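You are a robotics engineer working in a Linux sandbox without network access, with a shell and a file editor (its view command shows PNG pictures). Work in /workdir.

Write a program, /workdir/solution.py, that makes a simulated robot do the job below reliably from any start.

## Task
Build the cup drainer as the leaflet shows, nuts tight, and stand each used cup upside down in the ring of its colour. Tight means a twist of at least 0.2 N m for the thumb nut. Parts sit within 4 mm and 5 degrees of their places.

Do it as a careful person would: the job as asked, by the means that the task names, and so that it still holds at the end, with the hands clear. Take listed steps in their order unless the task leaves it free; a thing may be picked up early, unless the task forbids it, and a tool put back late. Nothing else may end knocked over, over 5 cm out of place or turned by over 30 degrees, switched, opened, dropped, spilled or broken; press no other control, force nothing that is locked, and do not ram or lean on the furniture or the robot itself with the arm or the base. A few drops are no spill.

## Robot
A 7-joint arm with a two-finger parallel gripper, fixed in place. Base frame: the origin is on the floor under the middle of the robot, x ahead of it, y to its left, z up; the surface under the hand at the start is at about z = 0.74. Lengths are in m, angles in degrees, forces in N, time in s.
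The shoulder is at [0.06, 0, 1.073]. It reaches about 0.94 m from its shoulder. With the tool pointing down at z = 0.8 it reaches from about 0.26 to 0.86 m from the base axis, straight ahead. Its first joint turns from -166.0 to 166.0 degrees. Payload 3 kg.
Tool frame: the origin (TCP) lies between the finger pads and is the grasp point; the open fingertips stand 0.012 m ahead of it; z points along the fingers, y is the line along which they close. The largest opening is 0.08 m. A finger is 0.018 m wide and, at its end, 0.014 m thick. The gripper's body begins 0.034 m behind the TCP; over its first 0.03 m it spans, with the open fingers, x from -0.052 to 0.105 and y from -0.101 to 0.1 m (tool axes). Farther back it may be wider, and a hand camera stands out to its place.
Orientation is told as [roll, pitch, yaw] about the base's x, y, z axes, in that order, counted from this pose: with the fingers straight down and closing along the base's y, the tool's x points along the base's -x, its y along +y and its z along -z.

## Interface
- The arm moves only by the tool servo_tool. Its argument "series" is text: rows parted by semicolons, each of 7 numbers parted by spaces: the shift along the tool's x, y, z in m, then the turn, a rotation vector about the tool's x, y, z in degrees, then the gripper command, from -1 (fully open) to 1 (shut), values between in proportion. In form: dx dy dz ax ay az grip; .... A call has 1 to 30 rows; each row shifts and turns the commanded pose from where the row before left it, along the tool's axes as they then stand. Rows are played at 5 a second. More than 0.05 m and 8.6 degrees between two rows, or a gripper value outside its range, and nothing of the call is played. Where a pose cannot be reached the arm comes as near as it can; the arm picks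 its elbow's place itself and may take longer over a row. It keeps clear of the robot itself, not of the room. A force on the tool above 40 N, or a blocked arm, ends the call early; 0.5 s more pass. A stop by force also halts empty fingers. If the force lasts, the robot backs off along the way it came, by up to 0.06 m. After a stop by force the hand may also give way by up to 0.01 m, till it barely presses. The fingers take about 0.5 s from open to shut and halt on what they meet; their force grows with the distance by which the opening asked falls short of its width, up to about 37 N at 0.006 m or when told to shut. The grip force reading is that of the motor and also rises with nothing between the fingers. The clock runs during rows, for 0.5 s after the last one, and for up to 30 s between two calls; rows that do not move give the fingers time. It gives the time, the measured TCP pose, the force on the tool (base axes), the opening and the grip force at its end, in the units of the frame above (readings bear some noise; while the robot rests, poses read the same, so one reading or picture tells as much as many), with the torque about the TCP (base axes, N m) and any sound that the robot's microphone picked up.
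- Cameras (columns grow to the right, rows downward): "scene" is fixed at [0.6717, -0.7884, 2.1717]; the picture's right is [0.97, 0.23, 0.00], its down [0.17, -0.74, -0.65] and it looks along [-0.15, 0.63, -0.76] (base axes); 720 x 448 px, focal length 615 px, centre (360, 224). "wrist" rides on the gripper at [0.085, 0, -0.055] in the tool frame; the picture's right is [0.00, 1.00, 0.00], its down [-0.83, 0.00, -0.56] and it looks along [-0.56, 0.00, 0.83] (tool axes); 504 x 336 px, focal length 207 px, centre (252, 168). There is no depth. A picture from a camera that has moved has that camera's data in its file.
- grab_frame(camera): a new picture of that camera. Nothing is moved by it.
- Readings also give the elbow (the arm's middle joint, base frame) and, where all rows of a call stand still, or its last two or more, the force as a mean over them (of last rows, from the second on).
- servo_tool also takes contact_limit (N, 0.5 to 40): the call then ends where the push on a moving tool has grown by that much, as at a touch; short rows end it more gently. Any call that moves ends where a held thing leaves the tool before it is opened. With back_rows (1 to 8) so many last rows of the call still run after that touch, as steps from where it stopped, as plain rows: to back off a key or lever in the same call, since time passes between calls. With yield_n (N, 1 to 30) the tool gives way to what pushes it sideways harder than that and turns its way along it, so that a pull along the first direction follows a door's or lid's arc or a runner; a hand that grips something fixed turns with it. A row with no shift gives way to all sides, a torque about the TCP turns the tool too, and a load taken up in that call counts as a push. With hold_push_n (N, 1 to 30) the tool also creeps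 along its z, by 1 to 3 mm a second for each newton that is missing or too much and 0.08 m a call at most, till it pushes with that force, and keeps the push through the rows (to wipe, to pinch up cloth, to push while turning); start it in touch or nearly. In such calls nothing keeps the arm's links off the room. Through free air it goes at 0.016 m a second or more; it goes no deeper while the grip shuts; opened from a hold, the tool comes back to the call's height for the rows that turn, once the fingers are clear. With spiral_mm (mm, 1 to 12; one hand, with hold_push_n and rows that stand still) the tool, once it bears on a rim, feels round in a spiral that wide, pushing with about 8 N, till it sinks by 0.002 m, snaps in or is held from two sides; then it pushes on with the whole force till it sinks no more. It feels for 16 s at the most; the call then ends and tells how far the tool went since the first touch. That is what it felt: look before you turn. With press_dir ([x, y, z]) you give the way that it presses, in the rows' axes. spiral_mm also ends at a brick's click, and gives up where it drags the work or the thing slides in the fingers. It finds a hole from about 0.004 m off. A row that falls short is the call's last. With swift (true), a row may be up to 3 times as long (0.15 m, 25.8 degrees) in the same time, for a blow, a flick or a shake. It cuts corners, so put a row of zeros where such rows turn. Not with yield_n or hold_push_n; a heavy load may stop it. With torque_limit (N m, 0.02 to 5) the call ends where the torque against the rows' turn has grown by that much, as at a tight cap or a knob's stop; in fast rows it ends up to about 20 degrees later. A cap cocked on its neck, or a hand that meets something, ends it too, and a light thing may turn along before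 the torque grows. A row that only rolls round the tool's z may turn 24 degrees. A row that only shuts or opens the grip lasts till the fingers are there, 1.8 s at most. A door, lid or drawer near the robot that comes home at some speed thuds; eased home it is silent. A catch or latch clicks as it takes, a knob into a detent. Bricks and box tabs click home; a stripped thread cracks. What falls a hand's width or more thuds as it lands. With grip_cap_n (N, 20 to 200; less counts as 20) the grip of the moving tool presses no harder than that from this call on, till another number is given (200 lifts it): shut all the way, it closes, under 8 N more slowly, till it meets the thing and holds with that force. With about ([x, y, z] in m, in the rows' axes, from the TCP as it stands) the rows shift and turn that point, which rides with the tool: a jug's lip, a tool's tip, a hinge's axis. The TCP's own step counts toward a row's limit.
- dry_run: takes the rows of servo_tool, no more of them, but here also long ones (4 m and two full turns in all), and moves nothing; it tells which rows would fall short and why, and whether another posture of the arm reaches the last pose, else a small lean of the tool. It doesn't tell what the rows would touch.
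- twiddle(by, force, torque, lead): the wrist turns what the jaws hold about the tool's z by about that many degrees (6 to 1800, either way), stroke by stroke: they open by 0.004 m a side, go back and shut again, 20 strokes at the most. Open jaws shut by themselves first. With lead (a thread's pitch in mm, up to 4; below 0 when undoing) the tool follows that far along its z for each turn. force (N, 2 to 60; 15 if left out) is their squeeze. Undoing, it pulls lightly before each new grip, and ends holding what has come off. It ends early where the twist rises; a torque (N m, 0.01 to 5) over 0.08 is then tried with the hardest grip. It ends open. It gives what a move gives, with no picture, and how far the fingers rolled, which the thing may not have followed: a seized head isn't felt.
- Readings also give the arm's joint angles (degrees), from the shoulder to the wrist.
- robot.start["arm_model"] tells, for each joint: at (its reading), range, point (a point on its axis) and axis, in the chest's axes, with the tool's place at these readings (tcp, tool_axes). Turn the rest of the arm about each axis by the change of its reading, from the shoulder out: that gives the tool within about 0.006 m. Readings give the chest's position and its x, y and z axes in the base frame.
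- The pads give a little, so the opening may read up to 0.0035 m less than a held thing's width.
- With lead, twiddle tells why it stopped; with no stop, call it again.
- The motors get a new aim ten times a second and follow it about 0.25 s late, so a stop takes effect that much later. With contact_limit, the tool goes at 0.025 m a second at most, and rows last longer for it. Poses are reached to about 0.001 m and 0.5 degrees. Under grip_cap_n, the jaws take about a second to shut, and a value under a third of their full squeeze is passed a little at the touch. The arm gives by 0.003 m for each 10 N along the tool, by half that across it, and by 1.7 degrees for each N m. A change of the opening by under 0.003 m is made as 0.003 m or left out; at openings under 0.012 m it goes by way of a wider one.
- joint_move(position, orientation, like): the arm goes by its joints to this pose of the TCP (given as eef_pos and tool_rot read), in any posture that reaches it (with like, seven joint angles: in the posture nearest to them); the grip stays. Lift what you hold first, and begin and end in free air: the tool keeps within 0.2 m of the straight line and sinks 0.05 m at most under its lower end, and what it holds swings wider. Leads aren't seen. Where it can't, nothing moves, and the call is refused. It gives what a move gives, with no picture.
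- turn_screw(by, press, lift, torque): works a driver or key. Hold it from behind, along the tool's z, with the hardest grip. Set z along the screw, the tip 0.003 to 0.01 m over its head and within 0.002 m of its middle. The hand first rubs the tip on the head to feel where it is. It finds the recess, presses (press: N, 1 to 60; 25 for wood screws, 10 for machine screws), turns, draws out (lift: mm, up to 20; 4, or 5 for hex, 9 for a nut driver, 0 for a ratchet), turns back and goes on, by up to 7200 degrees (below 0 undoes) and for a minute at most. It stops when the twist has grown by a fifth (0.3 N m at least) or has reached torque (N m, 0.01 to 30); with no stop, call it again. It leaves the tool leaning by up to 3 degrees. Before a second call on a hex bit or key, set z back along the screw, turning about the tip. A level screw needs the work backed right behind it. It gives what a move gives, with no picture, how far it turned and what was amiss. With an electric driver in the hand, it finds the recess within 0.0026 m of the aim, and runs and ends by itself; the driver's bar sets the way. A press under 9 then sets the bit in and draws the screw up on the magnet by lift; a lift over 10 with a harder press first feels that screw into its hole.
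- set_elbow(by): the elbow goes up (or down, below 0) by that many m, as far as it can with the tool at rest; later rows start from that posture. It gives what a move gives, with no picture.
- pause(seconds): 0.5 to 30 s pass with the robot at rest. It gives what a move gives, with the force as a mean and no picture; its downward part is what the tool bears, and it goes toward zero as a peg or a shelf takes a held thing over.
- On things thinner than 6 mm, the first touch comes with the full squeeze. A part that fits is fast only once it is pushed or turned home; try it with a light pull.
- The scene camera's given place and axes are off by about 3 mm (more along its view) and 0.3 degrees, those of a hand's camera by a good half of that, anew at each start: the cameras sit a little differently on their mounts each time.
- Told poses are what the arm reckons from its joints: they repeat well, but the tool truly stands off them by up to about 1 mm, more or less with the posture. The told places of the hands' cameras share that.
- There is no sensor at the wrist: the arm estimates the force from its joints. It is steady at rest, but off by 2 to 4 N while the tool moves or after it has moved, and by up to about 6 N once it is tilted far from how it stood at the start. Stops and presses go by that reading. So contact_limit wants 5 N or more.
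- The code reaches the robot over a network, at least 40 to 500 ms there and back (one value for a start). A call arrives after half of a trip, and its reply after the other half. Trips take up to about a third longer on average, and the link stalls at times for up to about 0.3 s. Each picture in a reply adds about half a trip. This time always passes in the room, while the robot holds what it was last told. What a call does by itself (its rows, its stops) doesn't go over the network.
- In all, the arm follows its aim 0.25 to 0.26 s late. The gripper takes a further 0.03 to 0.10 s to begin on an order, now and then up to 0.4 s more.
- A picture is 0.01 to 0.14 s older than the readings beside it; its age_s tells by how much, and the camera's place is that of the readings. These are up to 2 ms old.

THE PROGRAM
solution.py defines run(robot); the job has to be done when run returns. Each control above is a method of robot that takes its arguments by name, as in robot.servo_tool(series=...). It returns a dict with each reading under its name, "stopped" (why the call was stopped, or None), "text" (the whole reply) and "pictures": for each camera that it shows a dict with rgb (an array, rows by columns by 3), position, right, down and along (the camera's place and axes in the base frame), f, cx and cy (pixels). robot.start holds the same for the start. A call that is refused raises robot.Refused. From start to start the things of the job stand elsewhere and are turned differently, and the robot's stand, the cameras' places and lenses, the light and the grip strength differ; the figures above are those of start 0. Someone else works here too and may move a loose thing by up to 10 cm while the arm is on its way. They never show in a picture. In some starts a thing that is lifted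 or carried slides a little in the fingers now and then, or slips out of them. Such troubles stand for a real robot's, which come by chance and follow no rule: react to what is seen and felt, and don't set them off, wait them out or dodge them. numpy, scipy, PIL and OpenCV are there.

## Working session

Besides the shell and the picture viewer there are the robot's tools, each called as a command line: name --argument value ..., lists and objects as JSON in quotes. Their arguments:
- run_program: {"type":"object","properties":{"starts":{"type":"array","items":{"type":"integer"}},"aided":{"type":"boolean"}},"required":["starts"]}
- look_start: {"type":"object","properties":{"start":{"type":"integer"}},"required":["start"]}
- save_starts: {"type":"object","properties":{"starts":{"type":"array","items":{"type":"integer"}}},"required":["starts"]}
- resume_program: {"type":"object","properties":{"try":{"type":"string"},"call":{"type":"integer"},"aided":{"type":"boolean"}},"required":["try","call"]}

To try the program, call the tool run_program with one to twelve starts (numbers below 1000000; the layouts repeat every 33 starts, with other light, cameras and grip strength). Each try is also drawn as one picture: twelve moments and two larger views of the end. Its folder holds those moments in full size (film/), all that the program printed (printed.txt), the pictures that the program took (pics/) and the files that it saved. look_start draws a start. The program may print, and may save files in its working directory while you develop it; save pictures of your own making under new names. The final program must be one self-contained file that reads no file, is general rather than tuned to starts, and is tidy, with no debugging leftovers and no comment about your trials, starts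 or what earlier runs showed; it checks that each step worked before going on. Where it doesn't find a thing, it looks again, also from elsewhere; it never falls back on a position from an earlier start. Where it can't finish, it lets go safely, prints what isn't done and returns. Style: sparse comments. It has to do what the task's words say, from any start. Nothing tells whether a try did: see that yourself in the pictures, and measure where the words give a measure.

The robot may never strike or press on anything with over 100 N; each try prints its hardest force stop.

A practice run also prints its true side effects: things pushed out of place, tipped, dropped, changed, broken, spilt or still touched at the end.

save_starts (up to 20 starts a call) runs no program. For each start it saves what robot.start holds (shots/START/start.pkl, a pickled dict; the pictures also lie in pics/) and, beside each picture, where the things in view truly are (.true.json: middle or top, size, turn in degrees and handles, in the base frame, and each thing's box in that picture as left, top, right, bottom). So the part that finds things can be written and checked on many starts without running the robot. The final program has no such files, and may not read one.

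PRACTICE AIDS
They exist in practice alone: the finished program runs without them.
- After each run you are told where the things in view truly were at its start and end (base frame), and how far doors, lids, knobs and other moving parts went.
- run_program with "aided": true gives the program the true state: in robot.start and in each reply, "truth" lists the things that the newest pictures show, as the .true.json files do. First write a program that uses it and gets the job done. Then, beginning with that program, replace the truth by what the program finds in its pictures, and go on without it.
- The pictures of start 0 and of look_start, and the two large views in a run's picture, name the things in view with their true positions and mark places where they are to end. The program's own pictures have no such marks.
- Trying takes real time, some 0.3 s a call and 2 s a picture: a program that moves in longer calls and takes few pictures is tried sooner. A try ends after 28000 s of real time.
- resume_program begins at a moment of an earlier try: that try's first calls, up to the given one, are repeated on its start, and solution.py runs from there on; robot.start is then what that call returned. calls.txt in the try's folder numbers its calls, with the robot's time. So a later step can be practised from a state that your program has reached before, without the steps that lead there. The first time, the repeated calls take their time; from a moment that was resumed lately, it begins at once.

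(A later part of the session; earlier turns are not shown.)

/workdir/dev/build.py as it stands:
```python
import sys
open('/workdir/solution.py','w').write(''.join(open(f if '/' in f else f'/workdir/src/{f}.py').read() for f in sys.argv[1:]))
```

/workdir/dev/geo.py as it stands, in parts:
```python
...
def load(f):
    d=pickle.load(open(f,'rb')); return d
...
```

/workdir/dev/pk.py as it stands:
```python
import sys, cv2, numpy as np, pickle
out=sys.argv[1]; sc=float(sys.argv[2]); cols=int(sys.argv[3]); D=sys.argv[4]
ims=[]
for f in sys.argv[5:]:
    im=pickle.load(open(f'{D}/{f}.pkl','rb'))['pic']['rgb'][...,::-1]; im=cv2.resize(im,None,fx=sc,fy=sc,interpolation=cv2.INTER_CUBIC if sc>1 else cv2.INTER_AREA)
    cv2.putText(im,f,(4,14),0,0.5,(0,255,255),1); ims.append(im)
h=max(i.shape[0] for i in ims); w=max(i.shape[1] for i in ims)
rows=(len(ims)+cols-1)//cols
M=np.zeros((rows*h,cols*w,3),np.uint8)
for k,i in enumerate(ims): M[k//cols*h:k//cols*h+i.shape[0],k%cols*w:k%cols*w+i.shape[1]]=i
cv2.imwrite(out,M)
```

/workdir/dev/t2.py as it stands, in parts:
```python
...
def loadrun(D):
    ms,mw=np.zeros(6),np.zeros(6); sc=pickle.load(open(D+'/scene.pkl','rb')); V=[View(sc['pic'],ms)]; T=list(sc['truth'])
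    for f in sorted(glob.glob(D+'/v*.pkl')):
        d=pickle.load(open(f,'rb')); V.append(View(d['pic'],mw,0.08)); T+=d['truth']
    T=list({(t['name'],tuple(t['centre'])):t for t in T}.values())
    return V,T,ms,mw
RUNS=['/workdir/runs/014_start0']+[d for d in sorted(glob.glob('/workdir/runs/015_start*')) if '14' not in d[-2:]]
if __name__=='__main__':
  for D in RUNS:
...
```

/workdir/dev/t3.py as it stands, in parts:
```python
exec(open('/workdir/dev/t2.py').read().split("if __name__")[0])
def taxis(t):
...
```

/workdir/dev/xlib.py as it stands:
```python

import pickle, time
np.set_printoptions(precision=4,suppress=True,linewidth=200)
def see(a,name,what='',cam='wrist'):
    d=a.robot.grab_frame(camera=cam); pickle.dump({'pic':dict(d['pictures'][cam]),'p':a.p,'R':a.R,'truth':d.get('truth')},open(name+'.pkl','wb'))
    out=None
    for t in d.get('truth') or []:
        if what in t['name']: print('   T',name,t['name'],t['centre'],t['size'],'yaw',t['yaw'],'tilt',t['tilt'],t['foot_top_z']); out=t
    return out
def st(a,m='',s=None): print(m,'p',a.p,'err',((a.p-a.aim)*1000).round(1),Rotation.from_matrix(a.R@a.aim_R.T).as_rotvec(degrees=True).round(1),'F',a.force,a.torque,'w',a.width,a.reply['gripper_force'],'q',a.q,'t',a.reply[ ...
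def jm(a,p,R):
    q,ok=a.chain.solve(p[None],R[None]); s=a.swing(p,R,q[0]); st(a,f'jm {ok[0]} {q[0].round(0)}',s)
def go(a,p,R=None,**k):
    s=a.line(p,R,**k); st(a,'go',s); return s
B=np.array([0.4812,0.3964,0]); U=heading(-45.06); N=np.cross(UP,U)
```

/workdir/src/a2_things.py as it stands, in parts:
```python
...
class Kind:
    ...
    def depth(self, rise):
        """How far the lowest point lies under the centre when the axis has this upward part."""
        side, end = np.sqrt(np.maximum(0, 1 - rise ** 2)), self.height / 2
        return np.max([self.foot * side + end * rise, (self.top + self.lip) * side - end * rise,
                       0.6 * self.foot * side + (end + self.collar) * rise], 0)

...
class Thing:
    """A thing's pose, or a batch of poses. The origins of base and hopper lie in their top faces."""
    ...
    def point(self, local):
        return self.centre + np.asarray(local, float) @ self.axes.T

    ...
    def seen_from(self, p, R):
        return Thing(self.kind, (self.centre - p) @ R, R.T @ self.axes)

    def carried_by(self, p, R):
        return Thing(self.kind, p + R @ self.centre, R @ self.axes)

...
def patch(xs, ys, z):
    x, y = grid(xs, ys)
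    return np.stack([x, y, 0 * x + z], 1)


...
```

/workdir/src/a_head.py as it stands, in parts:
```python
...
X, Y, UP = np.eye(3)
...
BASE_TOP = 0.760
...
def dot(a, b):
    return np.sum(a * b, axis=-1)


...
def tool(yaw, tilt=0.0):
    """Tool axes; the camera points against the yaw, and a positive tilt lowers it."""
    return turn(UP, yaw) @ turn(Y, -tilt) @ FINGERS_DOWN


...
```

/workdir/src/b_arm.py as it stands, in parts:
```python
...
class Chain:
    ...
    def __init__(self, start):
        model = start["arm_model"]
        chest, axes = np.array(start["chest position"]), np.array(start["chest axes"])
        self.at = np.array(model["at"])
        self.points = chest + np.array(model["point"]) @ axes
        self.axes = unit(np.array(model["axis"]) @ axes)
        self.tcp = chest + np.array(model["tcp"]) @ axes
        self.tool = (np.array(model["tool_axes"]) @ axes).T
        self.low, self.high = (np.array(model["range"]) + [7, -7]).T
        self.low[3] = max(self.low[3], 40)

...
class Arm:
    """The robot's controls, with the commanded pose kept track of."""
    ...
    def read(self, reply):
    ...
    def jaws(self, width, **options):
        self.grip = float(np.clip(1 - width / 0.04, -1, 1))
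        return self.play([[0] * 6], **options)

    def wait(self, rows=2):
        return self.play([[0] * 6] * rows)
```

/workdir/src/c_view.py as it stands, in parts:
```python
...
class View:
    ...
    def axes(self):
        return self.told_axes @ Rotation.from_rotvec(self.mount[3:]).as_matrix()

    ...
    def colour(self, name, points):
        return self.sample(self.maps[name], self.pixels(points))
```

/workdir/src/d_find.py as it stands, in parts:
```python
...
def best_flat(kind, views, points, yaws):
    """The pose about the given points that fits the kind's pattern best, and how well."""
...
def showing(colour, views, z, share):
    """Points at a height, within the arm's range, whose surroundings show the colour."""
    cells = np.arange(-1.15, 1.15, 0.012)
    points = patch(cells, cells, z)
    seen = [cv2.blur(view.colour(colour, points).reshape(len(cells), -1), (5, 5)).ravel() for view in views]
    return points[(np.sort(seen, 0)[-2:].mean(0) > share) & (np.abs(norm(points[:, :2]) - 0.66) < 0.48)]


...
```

View /workdir/view/a.png

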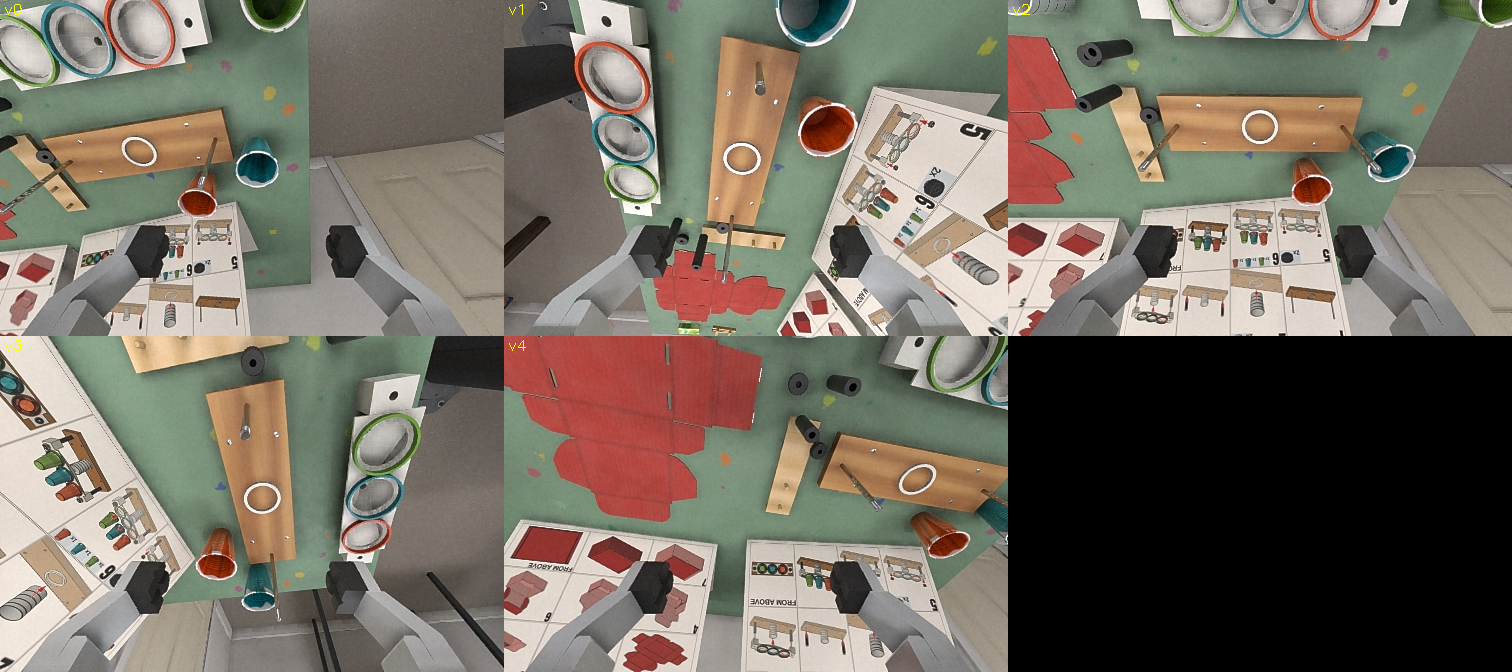

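```bash
cd /workdir; ls runs; ls runs/011_start3 | head -30; tail -5 runs/011_start3/calls.txt; ls runs/011_start3/film; cat dev/x1.py | head -60
```

```text
002_start1
004_start8
005_start3
006_start3
007_start3
008_start3
009_start3
010_start3
011_start3
012_start3
013_start3
014_start0
015_start14
015_start15
015_start16
015_start18
015_start22
015_start25
015_start26
015_start27
015_start28
015_start30
015_start31
015_start4
c0.pkl
c1.pkl
c2.pkl
calls.txt
film
film.png
pics
printed.txt
solution.py
184 353.8 s grab_frame
185 355.7 s servo_tool
186 356.8 s servo_tool
187 357.9 s servo_tool
188 358.0 s grab_frame
00_162s.png
01_172s.png
02_172s.png
03_182s.png
04_211s.png
05_241s.png
06_241s.png
07_271s.png
08_338s.png
09_356s.png
10_356s.png
11_358s.png
def brief(d): print(' | '.join(l for l in d['text'].split('\n') if not l.startswith(('chest','elbow','joint angles'))), d['stopped'])
def run(robot):
    a=Arm(robot); a.grip=0.
    r=B+U*0.142
    go(a,r+UP*0.96)
    jm(a,r+UP*0.98,tool(135)); a.jaws(0.042)
    go(a,r+UP*0.91); go(a,r+UP*0.8985,contact_limit=6); see(a,'n0','nut')
    for tq in (0.3,):
        d=robot.twiddle(by=180,lead=1.25,torque=tq); a.read(d); brief(d); see(a,'n1','nut'); a.aim,a.aim_R=a.p,a.R
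    go(a,r+UP*0.905,tool(150)); go(a,r+UP*0.8935,contact_limit=6); a.jaws(0); a.wait(); st(a,'shut')
    for i in range(3):
        a.play([[0,0,0,0,0,5.]]*2); st(a,str(a.reply['tool_rot'])); see(a,'n2','nut')
    a.jaws(0.042); a.aim,a.aim_R=a.p,a.R
    for lim in (0.2,0.3,0.4,0.6):
        go(a,r+UP*0.8935,tool(155)); a.jaws(0); a.wait(); st(a,'shut')
        s=a.play([[0,0,0,0,0,2.]]*15,torque_limit=lim); st(a,str(a.reply['tool_rot']),s); see(a,'n3','nut')
        a.jaws(0.042); a.aim,a.aim_R=a.p,a.R
    go(a,r+UP*0.8935,tool(120)); a.jaws(0); a.wait(); st(a,'shut')
    for i in range(8):
        a.play([[0,0,0,0,0,-1.5]]); st(a,str(a.reply['tool_rot']))
    see(a,'n4','nut')
    a.jaws(0.042)
    for rr in (0.36,0.40,0.44,0.48):
      for z in (0.8,0.9,1.0):
        for tilt,yaw in ((42,0),(-55,180),(0,0)):
            p=heading(45.)*rr+UP*z; R=tool(45+yaw,tilt)
            sh=a.R.T@(p-a.p); tw=Rotation.from_matrix(a.R.T@R).as_rotvec(degrees=True)
            d=robot.dry_run(series=' '.join(f'{v:.4f}' for v in (*sh,*tw,0)))
            print(rr,z,tilt,yaw,a.chain.solve(p[None],R[None]),d['text'][:400])
```

View /workdir/runs/011_start3/film/11_358s.png

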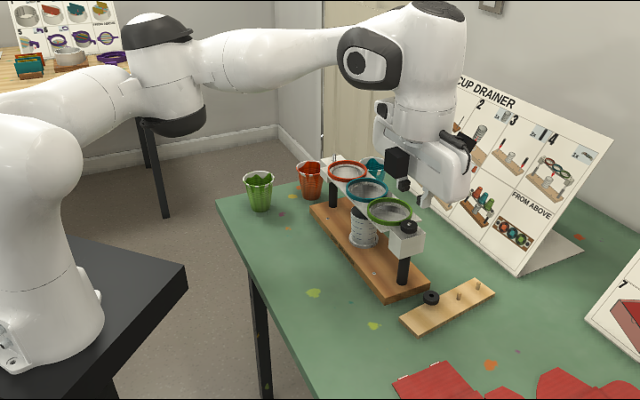

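```bash
cd /workdir; cat > dev/x3.py <<'E'
def run(robot):
    a=Arm(robot); a.grip=0.
    K=CUPS[2]
    go(a,a.p+UP*0.06,tool(135)) if 0 else go(a,np.array([*a.p[:2],1.02]))
    a.jaws(0.08)
    c=Thing(K,np.array([0.214,0.458,0.78]),np.eye(3))
    R=tool(-15,45); p=c.centre+UP*0.026-0.005*R[:,2]
    jm(a,p-0.06*R[:,2]+UP*0.1,R); go(a,p-0.06*R[:,2]); t=see(a,'a0','green')
    c=Thing(K,np.array(t['centre']),np.eye(3)); p=c.centre+UP*0.026-0.005*R[:,2]
    go(a,p,contact_limit=8); see(a,'a1','green')
    a.jaws(0,grip_cap_n=20); a.wait(); st(a,'shut'); see(a,'a2','green')
    hold=c.seen_from(p,R)
    go(a,p+UP*0.15); see(a,'a3','green')
    R=tool(-45,45-90+np.degrees(np.arcsin(K.lying_rise)))
    ctr=B+U*0.33-N*0.16+UP*(0.741+K.depth(K.lying_rise)); p=ctr-R@hold.centre
    jm(a,p+UP*0.15,R); see(a,'a4','green')
    go(a,p+UP*0.01); go(a,p-UP*0.004,contact_limit=5); see(a,'a5','green'); print(hold.carried_by(a.p,a.R).centre)
    a.jaws(0.08); a.wait(); see(a,'a6','green')
    go(a,a.aim-0.06*R[:,2]); see(a,'a7','green'); robot.pause(seconds=5); t=see(a,'a8','green')
    go(a,a.aim+UP*0.1)
    c=Thing(K,np.array(t['centre']),hold.carried_by(p,R).axes)
    R=tool(135,-50); p=c.centre-c.axis*0.022
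    jm(a,p-0.06*R[:,2]+UP*0.08,R); go(a,p-0.06*R[:,2]); see(a,'b0','green')
    a.jaws(0.072); go(a,p,contact_limit=8); see(a,'b1','green'); a.jaws(0); a.wait(); st(a,'shut'); see(a,'b2','green')
    hold=c.seen_from(p,R); go(a,p+UP*0.2); see(a,'b3','green')
    R=tool(45,-50+90+np.degrees(np.arcsin(K.lying_rise))); ctr=B+U*0.082+UP*0.917; p=ctr-R@hold.centre
    jm(a,p+UP*0.07,R); see(a,'b4','green'); go(a,p+UP*0.015); see(a,'b5','green')
    go(a,p-UP*0.004,contact_limit=5); see(a,'b6','green'); print(hold.carried_by(a.p,a.R).centre)
    a.jaws(0.066); a.wait(); see(a,'b7','green'); go(a,a.aim-0.06*R[:,2]); see(a,'b8','green')
E
python dev/build.py a_head a2_things b_arm c_view d_find dev/xlib.py dev/x3.py
```

```text
(no output)
```

resume_program --try "011_start3" --call 188 --aided true

```text
start 3: the program ran to its end; ended at 424 s after 47 calls; force stops 0; side effects: none; picture: runs/016_start3/film.png
truly, at the start (base frame, m): catch beaker middle [0.632, 0.442, 0.775], turned -157.0 degrees; drain hopper middle [0.397, 0.304, 0.765], turned -44.0 degrees; spacer tube middle [0.532, 0.165, 0.777], turned -55.0 degrees; spacer tube middle [0.684, 0.186, 0.777], turned 48.0 degrees; used orange cup middle [0.308, 0.548, 0.78], turned -140.0 degrees; used teal cup middle [0.442, 0.617, 0.78], turned -94.0 degrees; used green cup middle [0.214, 0.458, 0.78], turned 122.0 degrees; thumb nut middle [0.639, 0.274, 0.757], turned 152.0 degrees; thumb nut middle [0.591, 0.135, 0.747], turned -44.0 degrees
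truly, at the end (base frame, m): catch beaker middle [0.48, 0.396, 0.795], turned -157.0 degrees; drain hopper middle [0.48, 0.397, 0.86], turned -45.0 degrees; spacer tube middle [0.581, 0.296, 0.797], turned -11.0 degrees; spacer tube middle [0.38, 0.496, 0.797], turned 90.0 degrees; used orange cup middle [0.308, 0.548, 0.78], turned -140.0 degrees; used teal cup middle [0.442, 0.617, 0.78], turned -94.0 degrees; used green cup middle [0.539, 0.339, 0.917], turned -100.0 degrees; thumb nut middle [0.639, 0.274, 0.757], turned 152.0 degrees; thumb nut middle [0.581, 0.296, 0.884], turned -90.0 degrees; peg board middle [0.67, 0.278, 0.753], turned -38.0 degrees; red mailer left inner wall middle [0.666, 0.105, 0.741], turned to 0.0 degrees (shut 90.0, open 0.0); red mailer left wall top middle [0.689, 0.082, 0.741], turned to 0.0 degrees (shut 90.0, open 0.0); drainer leaflet middle [0.701, 0.618, 0.873], turned -44.0 degrees; red mailer left outer wall middle [0.712, 0.059, 0.741], turned to -0.0 degrees (shut 90.0, open 0.0); red mailer left back ear middle [0.778, 0.113, 0.741], turned to 0.0 degrees (shut 90.0, open 0.0); red mailer left lid wing middle [0.847, 0.166, 0.741], turned to 0.0 degrees (shut 90.0, open 0.0)
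truly, parts that move: red mailer left inner wall turns from 90 (shut) to 0 (open) degrees: 0 at the start, 0 to 0 on the way, 0 at the end; red mailer left wall top turns from 90 (shut) to 0 (open) degrees: 0 at the start, 0 to 0 on the way, 0 at the end; red mailer left back ear turns from 90 (shut) to 0 (open) degrees: 0 at the start, 0 to 0 on the way, 0 at the end; red mailer left outer wall turns from 90 (shut) to 0 (open) degrees: -0 at the start, -0 to -0 on the way, -0 at the end; red mailer left lid wing turns from 90 (shut) to 0 (open) degrees: 0 at the start, 0 to 0 on the way, 0 at the end; red mailer left front ear turns from 90 (shut) to 0 (open) degrees: -0 at the start, -0 to -0 on the way, -0 at the end; red mailer front wall turns from 90 (shut) to 0 (open) degrees: 0 at the start, 0 to 0 on the way, 0 at the end
r [ 0.3  0.  -0.1] [-0.1 -0.1  0. ] F [-1.2  0.   1. ] [ 0.22 -0.09 -0.03] w 0.0798 0.0 q [ 25.8  22.7  -2.8 137.9 -94.2  44.6 -25.5] t 399.8 
   T b0 used green cup [0.582, 0.06, 0.769] [0.071, 0.069, 0.08] yaw 56.0 tilt 80 [0.714, 0.824]
go p [0.5671 0.0751 0.7656] err [ 0.5 -0.3  0.2] [-0.1 -0.   0. ] F [-0.3 -0.7  0.3] [0.18 0.08 0.03] w 0.0717 0.0 q [  22.6   31.    -5.4  131.5 -101.1   41.6  -22.1] t 404.2 
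   T b1 used green cup [0.582, 0.06, 0.769] [0.071, 0.069, 0.08] yaw 56.0 tilt 80 [0.714, 0.824]
shut p [0.567  0.0751 0.7658] err [ 0.4 -0.3  0.4] [-0.1 -0.   0. ] F [-0.32 -0.79  0.54] [0.18 0.08 0.01] w 0.0486 16.7 q [  22.6   30.9   -5.4  131.5 -101.2   41.6  -22. ] t 407.6 
   T b2 used green cup [0.581, 0.06, 0.769] [0.071, 0.069, 0.08] yaw 55.0 tilt 80 [0.714, 0.823]
go p [0.5662 0.0753 0.9653] err [-0.4 -0.1 -0.1] [-0.1 -0.   0. ] F [ 0.3 -1.9  0. ] [ 0.33 -0.04 -0.13] w 0.0486 17.7 q [ 21.8   0.   -4.6 141.6 -80.2  43.5 -52.9] t 410.5 
   T b3 used green cup [0.581, 0.061, 0.968] [0.071, 0.069, 0.08] yaw 55.0 tilt 80 [0.913, 1.023]
jm True [  37.    6.    5.  126.  122.    3. -125.] p [0.5391 0.3383 1.009 ] err [-0.  -0.1 -0. ] [-0.   0.2  0.1] F [-0.5  0.5  0.3] [-0.12 -0.04 -0.16] w 0.048 18.4 q [  36.5    5.9    5.3  126.3  121.3    2.5 -123.8] t 416.4 
   T b4 used green cup [0.539, 0.339, 0.987] [0.071, 0.069, 0.08] yaw -99.0 tilt 179 [0.945, 1.028]
go p [0.5396 0.3382 0.9544] err [ 0.5 -0.2  0.4] [-0.   0.2 -0. ] F [1.2 0.4 1. ] [ 0.03  0.   -0.07] w 0.048 18.3 q [  40.1   12.    -1.   124.5  139.6    7.2 -143.4] t 417.8 
   T b5 used green cup [0.539, 0.339, 0.932] [0.071, 0.069, 0.08] yaw -99.0 tilt 179 [0.89, 0.973]
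go p [0.5396 0.3383 0.9397] err [ 0.5 -0.1 -0. ] [-0.1  0.2 -0. ] F [1.2 0.7 1.7] [-0.17  0.19 -0.03] w 0.048 18.9 q [  41.2   13.6   -2.6  124.4  142.8    8.7 -146.7] t 419.7 stopped in row 1: the force on the tool changed by as much as was asked; the commanded pose now lies on the row's line, as far along as the tool got
   T b6 used green cup [0.539, 0.339, 0.917] [0.071, 0.069, 0.08] yaw -99.0 tilt 179 [0.876, 0.958]
[0.5395 0.3383 0.9177]
   T b7 used green cup [0.539, 0.339, 0.917] [0.071, 0.069, 0.08] yaw -100.0 tilt 180 [0.877, 0.957]
go p [0.5072 0.3058 0.9785] err [ 0.2 -0.4 -0.3] [-0.1  0.2 -0. ] F [-1.6  1.7  0.3] [-0.04 -0.06 -0.33] w 0.066 0.0 q [  40.     2.7   -1.1  133.4  136.9    6.8 -141. ] t 423.6 
   T b8 used green cup [0.539, 0.339, 0.917] [0.071, 0.069, 0.08] yaw -100.0 tilt 180 [0.877, 0.957]
```

```bash
cd /workdir; head -22 runs/016_start3/printed.txt | cut -c1-220; python dev/pk.py view/a.png 0.8 4 runs/016_start3 a0 a1 a3 a5 a7 b0 b1 b3 b4 b6 b7 b8
```

```text
go p [0.5811 0.2927 1.0198] err [ 0.  -0.6 -0.2] [-0.1  0.1 -0. ] F [ 0.9  0.9 -0.9] [0.06 0.29 0.05] w 0.0402 0.1 q [  91.3   93.3 -111.1  105.5   88.1  111.4  118.6] t 359.4 
jm False [157.  27. -77. 134. -22.  52. 112.] p [0.1704 0.4714 0.9513] err [ 0.8  1.5 -0.7] [-0.3 -0.1 -0.3] F [-1.2 -0.8  1.7] [ 0.2  -0.09 -0.07] w 0.0801 0.1 q [163.4  25.9 -75.4 133.5 -23.7  53.3 118.9] t 364.1 
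go p [0.1701 0.4714 0.8739] err [ 0.5  1.5 21.9] [-0.2 -0.   0.1] F [ 0.2 -2.   1.5] [ 0.29  0.08 -0.03] w 0.0801 0.0 q [153.3  36.3 -63.7 134.2 -16.2  43.1 118.8] t 365.6 
   T a0 used green cup [0.214, 0.458, 0.78] [0.071, 0.069, 0.08] yaw 122.0 tilt 0 [0.74, 0.82]
go p [0.2107 0.4595 0.832 ] err [ 0.1  0.6 22.5] [-0.2 -0.   0.1] F [-0.8 -0.2  0.7] [ 0.14 -0.05 -0.14] w 0.0801 0.0 q [146.3  42.5 -59.9 136.  -13.3  33.9 116.7] t 368.9 
   T a1 used green cup [0.214, 0.458, 0.78] [0.071, 0.069, 0.08] yaw 122.0 tilt 0 [0.74, 0.82]
shut p [0.2107 0.4595 0.8318] err [ 0.1  0.6 22.3] [-0.2 -0.   0.1] F [-0.82 -0.22  0.69] [ 0.15 -0.05 -0.12] w 0.0639 17.8 q [146.3  42.5 -59.9 136.  -13.3  33.9 116.7] t 371.7 
   T a2 used green cup [0.216, 0.458, 0.781] [0.071, 0.069, 0.08] yaw 118.0 tilt 1 [0.739, 0.822]
go p [0.2122 0.4618 0.9707] err [ 1.6  2.9 11.2] [-0.6  0.  -0.3] F [-1.9 -0.8  2.6] [0.14 0.09 0.01] w 0.0639 17.5 q [163.4  20.4 -80.5 134.6 -30.9  53.4 118.5] t 374.1 
   T a3 used green cup [0.217, 0.461, 0.92] [0.071, 0.069, 0.08] yaw 117.0 tilt 1 [0.879, 0.961]
jm True [ -7.  28.   3. 101.  21.  81.  32.] p [0.6211 0.0294 0.9278] err [-0.2 -0.2  0.2] [-0.2 -0.1  0.2] F [ 2.9  2.1 -0.6] [-0.06  0.5   0.21] w 0.0639 17.6 q [ -6.2  27.8   2.1 100.6  21.6  80.6  31.6] t 380.1 
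   T a4 used green cup [0.587, 0.065, 0.914] [0.071, 0.069, 0.08] yaw 52.0 tilt 82 [0.86, 0.969]
go p [0.621  0.0298 0.7877] err [-0.3  0.2  0.1] [-0.1 -0.1  0.1] F [1.7 3.8 0.6] [-0.24  0.29  0.22] w 0.0639 17.7 q [ -5.7  41.9   2.3 100.1  22.7  67.7  26.9] t 382.2 
go p [0.6205 0.0299 0.7828] err [-0.8  0.3 -0. ] [-0.2 -0.1  0.2] F [2.9 2.3 1. ] [-0.2   0.31  0.27] w 0.0636 16.3 q [-5.7 42.5  2.3 99.9 22.7 67.4 26.8] t 383.4 stopped in row 1: the force on the tool changed by as muc
   T a5 used green cup [0.586, 0.066, 0.771] [0.071, 0.069, 0.08] yaw 51.0 tilt 82 [0.716, 0.825]
[0.6003 0.05   0.7744]
   T a6 used green cup [0.584, 0.062, 0.769] [0.071, 0.069, 0.08] yaw 53.0 tilt 81 [0.713, 0.824]
go p [0.6461 0.0054 0.832 ] err [0.1 0.6 0.5] [-0.3 -0.2  0.2] F [ 3.2  3.5 -2.3] [-0.14  0.39  0.41] w 0.0798 0.1 q [-7.2 41.   1.4 93.7 21.2 75.2 28. ] t 387.3 
   T a7 used green cup [0.582, 0.06, 0.769] [0.071, 0.069, 0.08] yaw 56.0 tilt 80 [0.714, 0.824]
   T a8 used green cup [0.582, 0.06, 0.769] [0.071, 0.069, 0.08] yaw 56.0 tilt 80 [0.714, 0.824]
go p [0.6456 0.0051 0.9316] err [-0.4  0.3  0.1] [-0.3 -0.2  0.1] F [ 1.9  1.8 -1.4] [-0.15  0.33  0.18] w 0.0798 0.0 q [-7.5 32.   1.2 93.1 20.6 84.3 31.1] t 394.9 
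jm True [ 26.  10.  -3. 143. -86.  45. -38.] p [0.5346 0.1083 0.8841] err [0.5 0.4 0.1] [-0.1 -0.   0.2] F [-0.1 -0.4 -0.4] [ 0.21 -0.09  0.01] w 0.0798 0.1 q [ 23.7   9.5  -0.7 142.5 -86.3  45.3 -37.7] t 398.3 
```

View /workdir/view/a.png

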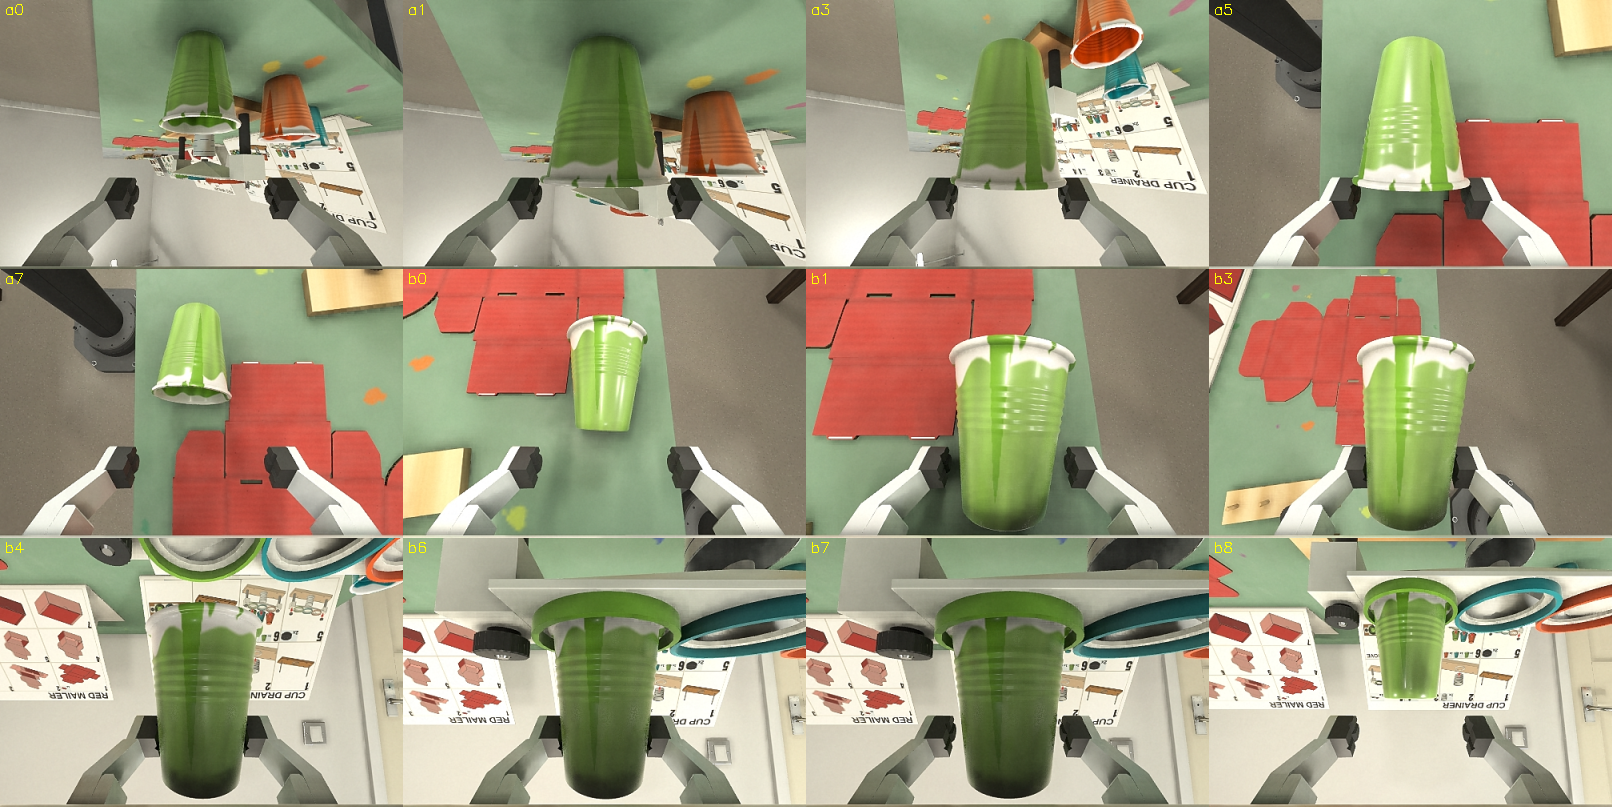

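```bash
cd /workdir; grep -h -i "roll\|stroke" runs/01[0-3]_start3/printed.txt | sed 's/eef_pos/P/; s/contact_force[^|]*|//; s/ft_torque[^|]*|//' | cut -c1-420 | head -12; grep -n twiddle runs/011_start3/calls.txt | head -20; python - <<'E'
import pickle,numpy as np
s=pickle.load(open('/workdir/shots/0/start.pkl','rb')); m=s['arm_model']; print(m['range'],m['point'],m['axis'],m['tcp'])
exec(open('/workdir/dev/t2.py').read().split("if __name__")[0])
for D in RUNS:
    V,T,ms,mw=loadrun(D)
    b,s=best_flat(BASE,V,showing('wood',V,BASE_TOP,0.2),np.arange(0,180,6.))
    if dot(b.axes[:,1],b.centre)<0: b.axes=b.axes*[-1,-1,1]
    xs,ys=np.arange(-0.8,1.0,0.01),np.arange(-0.5,0.8,0.01); l=patch(xs,ys,-0.02); pts=b.point(l)
    m=np.max([v.colour('table',pts) for v in V[1:]],0).reshape(len(xs),-1)>0.6
    m=cv2.morphologyEx(m.astype(np.uint8),cv2.MORPH_OPEN,np.ones((3,3))).ravel()>0
    r=cv2.minAreaRect(l[m,:2].astype(np.float32)); print(D[-7:],b.centre[:2].round(2),cv2.boxPoints(r).round(2).tolist().__repr__()[:0],np.round(cv2.boxPoints(r).astype(float),2).tolist())
E
```

```text
time_s: 210.9 | P: [0.5816, 0.2952, 0.9058] | tool_rot: [-0.6, 0.2, 44.3] |  mean force: [1.96, 0.42, 2.63] |  grip_width: 0.0417 | gripper_force: 0.0 | fingers rolled: 360.0 | strokes: 4
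time_s: 241.0 | P: [0.5813, 0.2952, 0.905] | tool_rot: [-1.2, 0.2, 44.2] |  mean force: [1.75, 1.0, -0.02] |  grip_width: 0.042 | gripper_force: 0.1 | fingers rolled: 360.0 | strokes: 4
time_s: 271.1 | P: [0.5815, 0.2953, 0.9042] | tool_rot: [-1.4, 0.8, 44.3] |  mean force: [0.99, 0.53, 2.81] |  grip_width: 0.042 | gripper_force: 0.0 | fingers rolled: 360.0 | strokes: 4
time_s: 337.8 | P: [0.5819, 0.2957, 0.8989] | tool_rot: [-0.3, 0.5, -106.6] |  mean force: [1.34, 0.99, 1.19] |  grip_width: 0.0414 | gripper_force: 0.0 | fingers rolled: 1050.0 | strokes: 7
['stopped', 'text', 'time_s', 'P', 'tool_rot', 'contact_force', 'mean force', 'ft_torque', 'grip_width', 'gripper_force', 'joint angles', 'elbow', 'chest position', 'chest axes', 'fingers rolled', 'strokes', 'truth', 'pictures']
time_s: 381.8 | P: [0.5813, 0.2957, 0.8984] | tool_rot: [0.0, -0.2, 116.6] |  mean force: [0.74, 0.1, 3.6] |  grip_width: 0.0429 | gripper_force: 0.2 | fingers rolled: 17.0 | strokes: 2 | stopped: the twist at the wrist rose to the torque asked for the twist at the wrist rose to the torque asked for
163:163 210.9 s twiddle
165:165 241.0 s twiddle
167:167 271.1 s twiddle
170:170 337.8 s twiddle
[[-164.0, 164.0], [-99.0, 99.0], [-164.0, 164.0], [6.0, 174.0], [-164.0, 164.0], [-33.0, 179.0], [-209.0, 119.0]] [[0.06, 0.0, 0.0], [0.06, 0.0, 0.0], [0.009, -0.0734, 0.3031], [0.053, -0.0076, 0.3264], [0.271, 0.3161, 0.2823], [0.271, 0.3161, 0.2823], [0.3202, 0.389, 0.1754]] [[0.0, 0.0, 1.0], [-0.8209, 0.571, 0.0], [-0.1615, -0.2322, 0.9592], [-0.8298, 0.558, -0.0046], [0.5302, 0.7858, -0.3184], [-0.829, 0.5593, -0.0002], [0.0002, -0.0001, -1.0]] [0.3202, 0.389, 0.0753]
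_start0 [0.48 0.4 ]  [[-0.31, -0.23], [0.88, -0.23], [0.88, 0.57], [-0.31, 0.57]]
start15 [0.34 0.54]  [[-0.31, -0.23], [0.88, -0.23], [0.88, 0.57], [-0.31, 0.57]]
start16 [0.72 0.09]  [[-0.31, -0.23], [0.88, -0.23], [0.88, 0.57], [-0.31, 0.57]]
start18 [ 0.61 -0.41]  [[-0.31, -0.22], [0.87, -0.22], [0.87, 0.57], [-0.31, 0.57]]
start22 [ 0.72 -0.01]  [[-0.31, -0.23], [0.88, -0.23], [0.88, 0.57], [-0.31, 0.57]]
start25 [0.67 0.09]  [[-0.31, -0.23], [0.83, -0.23], [0.83, 0.56], [-0.31, 0.56]]
start26 [0.62 0.33]  [[-0.31, -0.23], [0.86, -0.23], [0.86, 0.57], [-0.31, 0.57]]
start27 [0.27 0.61]  [[-0.32, -0.24], [0.87, -0.24], [0.87, 0.57], [-0.32, 0.57]]
start28 [0.48 0.54]  [[-0.32, 0.56], [-0.31, -0.24], [0.86, -0.22], [0.85, 0.58]]
start30 [0.34 0.4 ]  [[-0.31, -0.23], [0.88, -0.23], [0.88, 0.57], [-0.31, 0.57]]
start31 [0.72 0.04]  [[-0.31, -0.23], [0.87, -0.23], [0.87, 0.57], [-0.31, 0.57]]
_start4 [0.48 0.47]  [[-0.31, -0.23], [0.88, -0.23], [0.88, 0.57], [-0.31, 0.57]]
```

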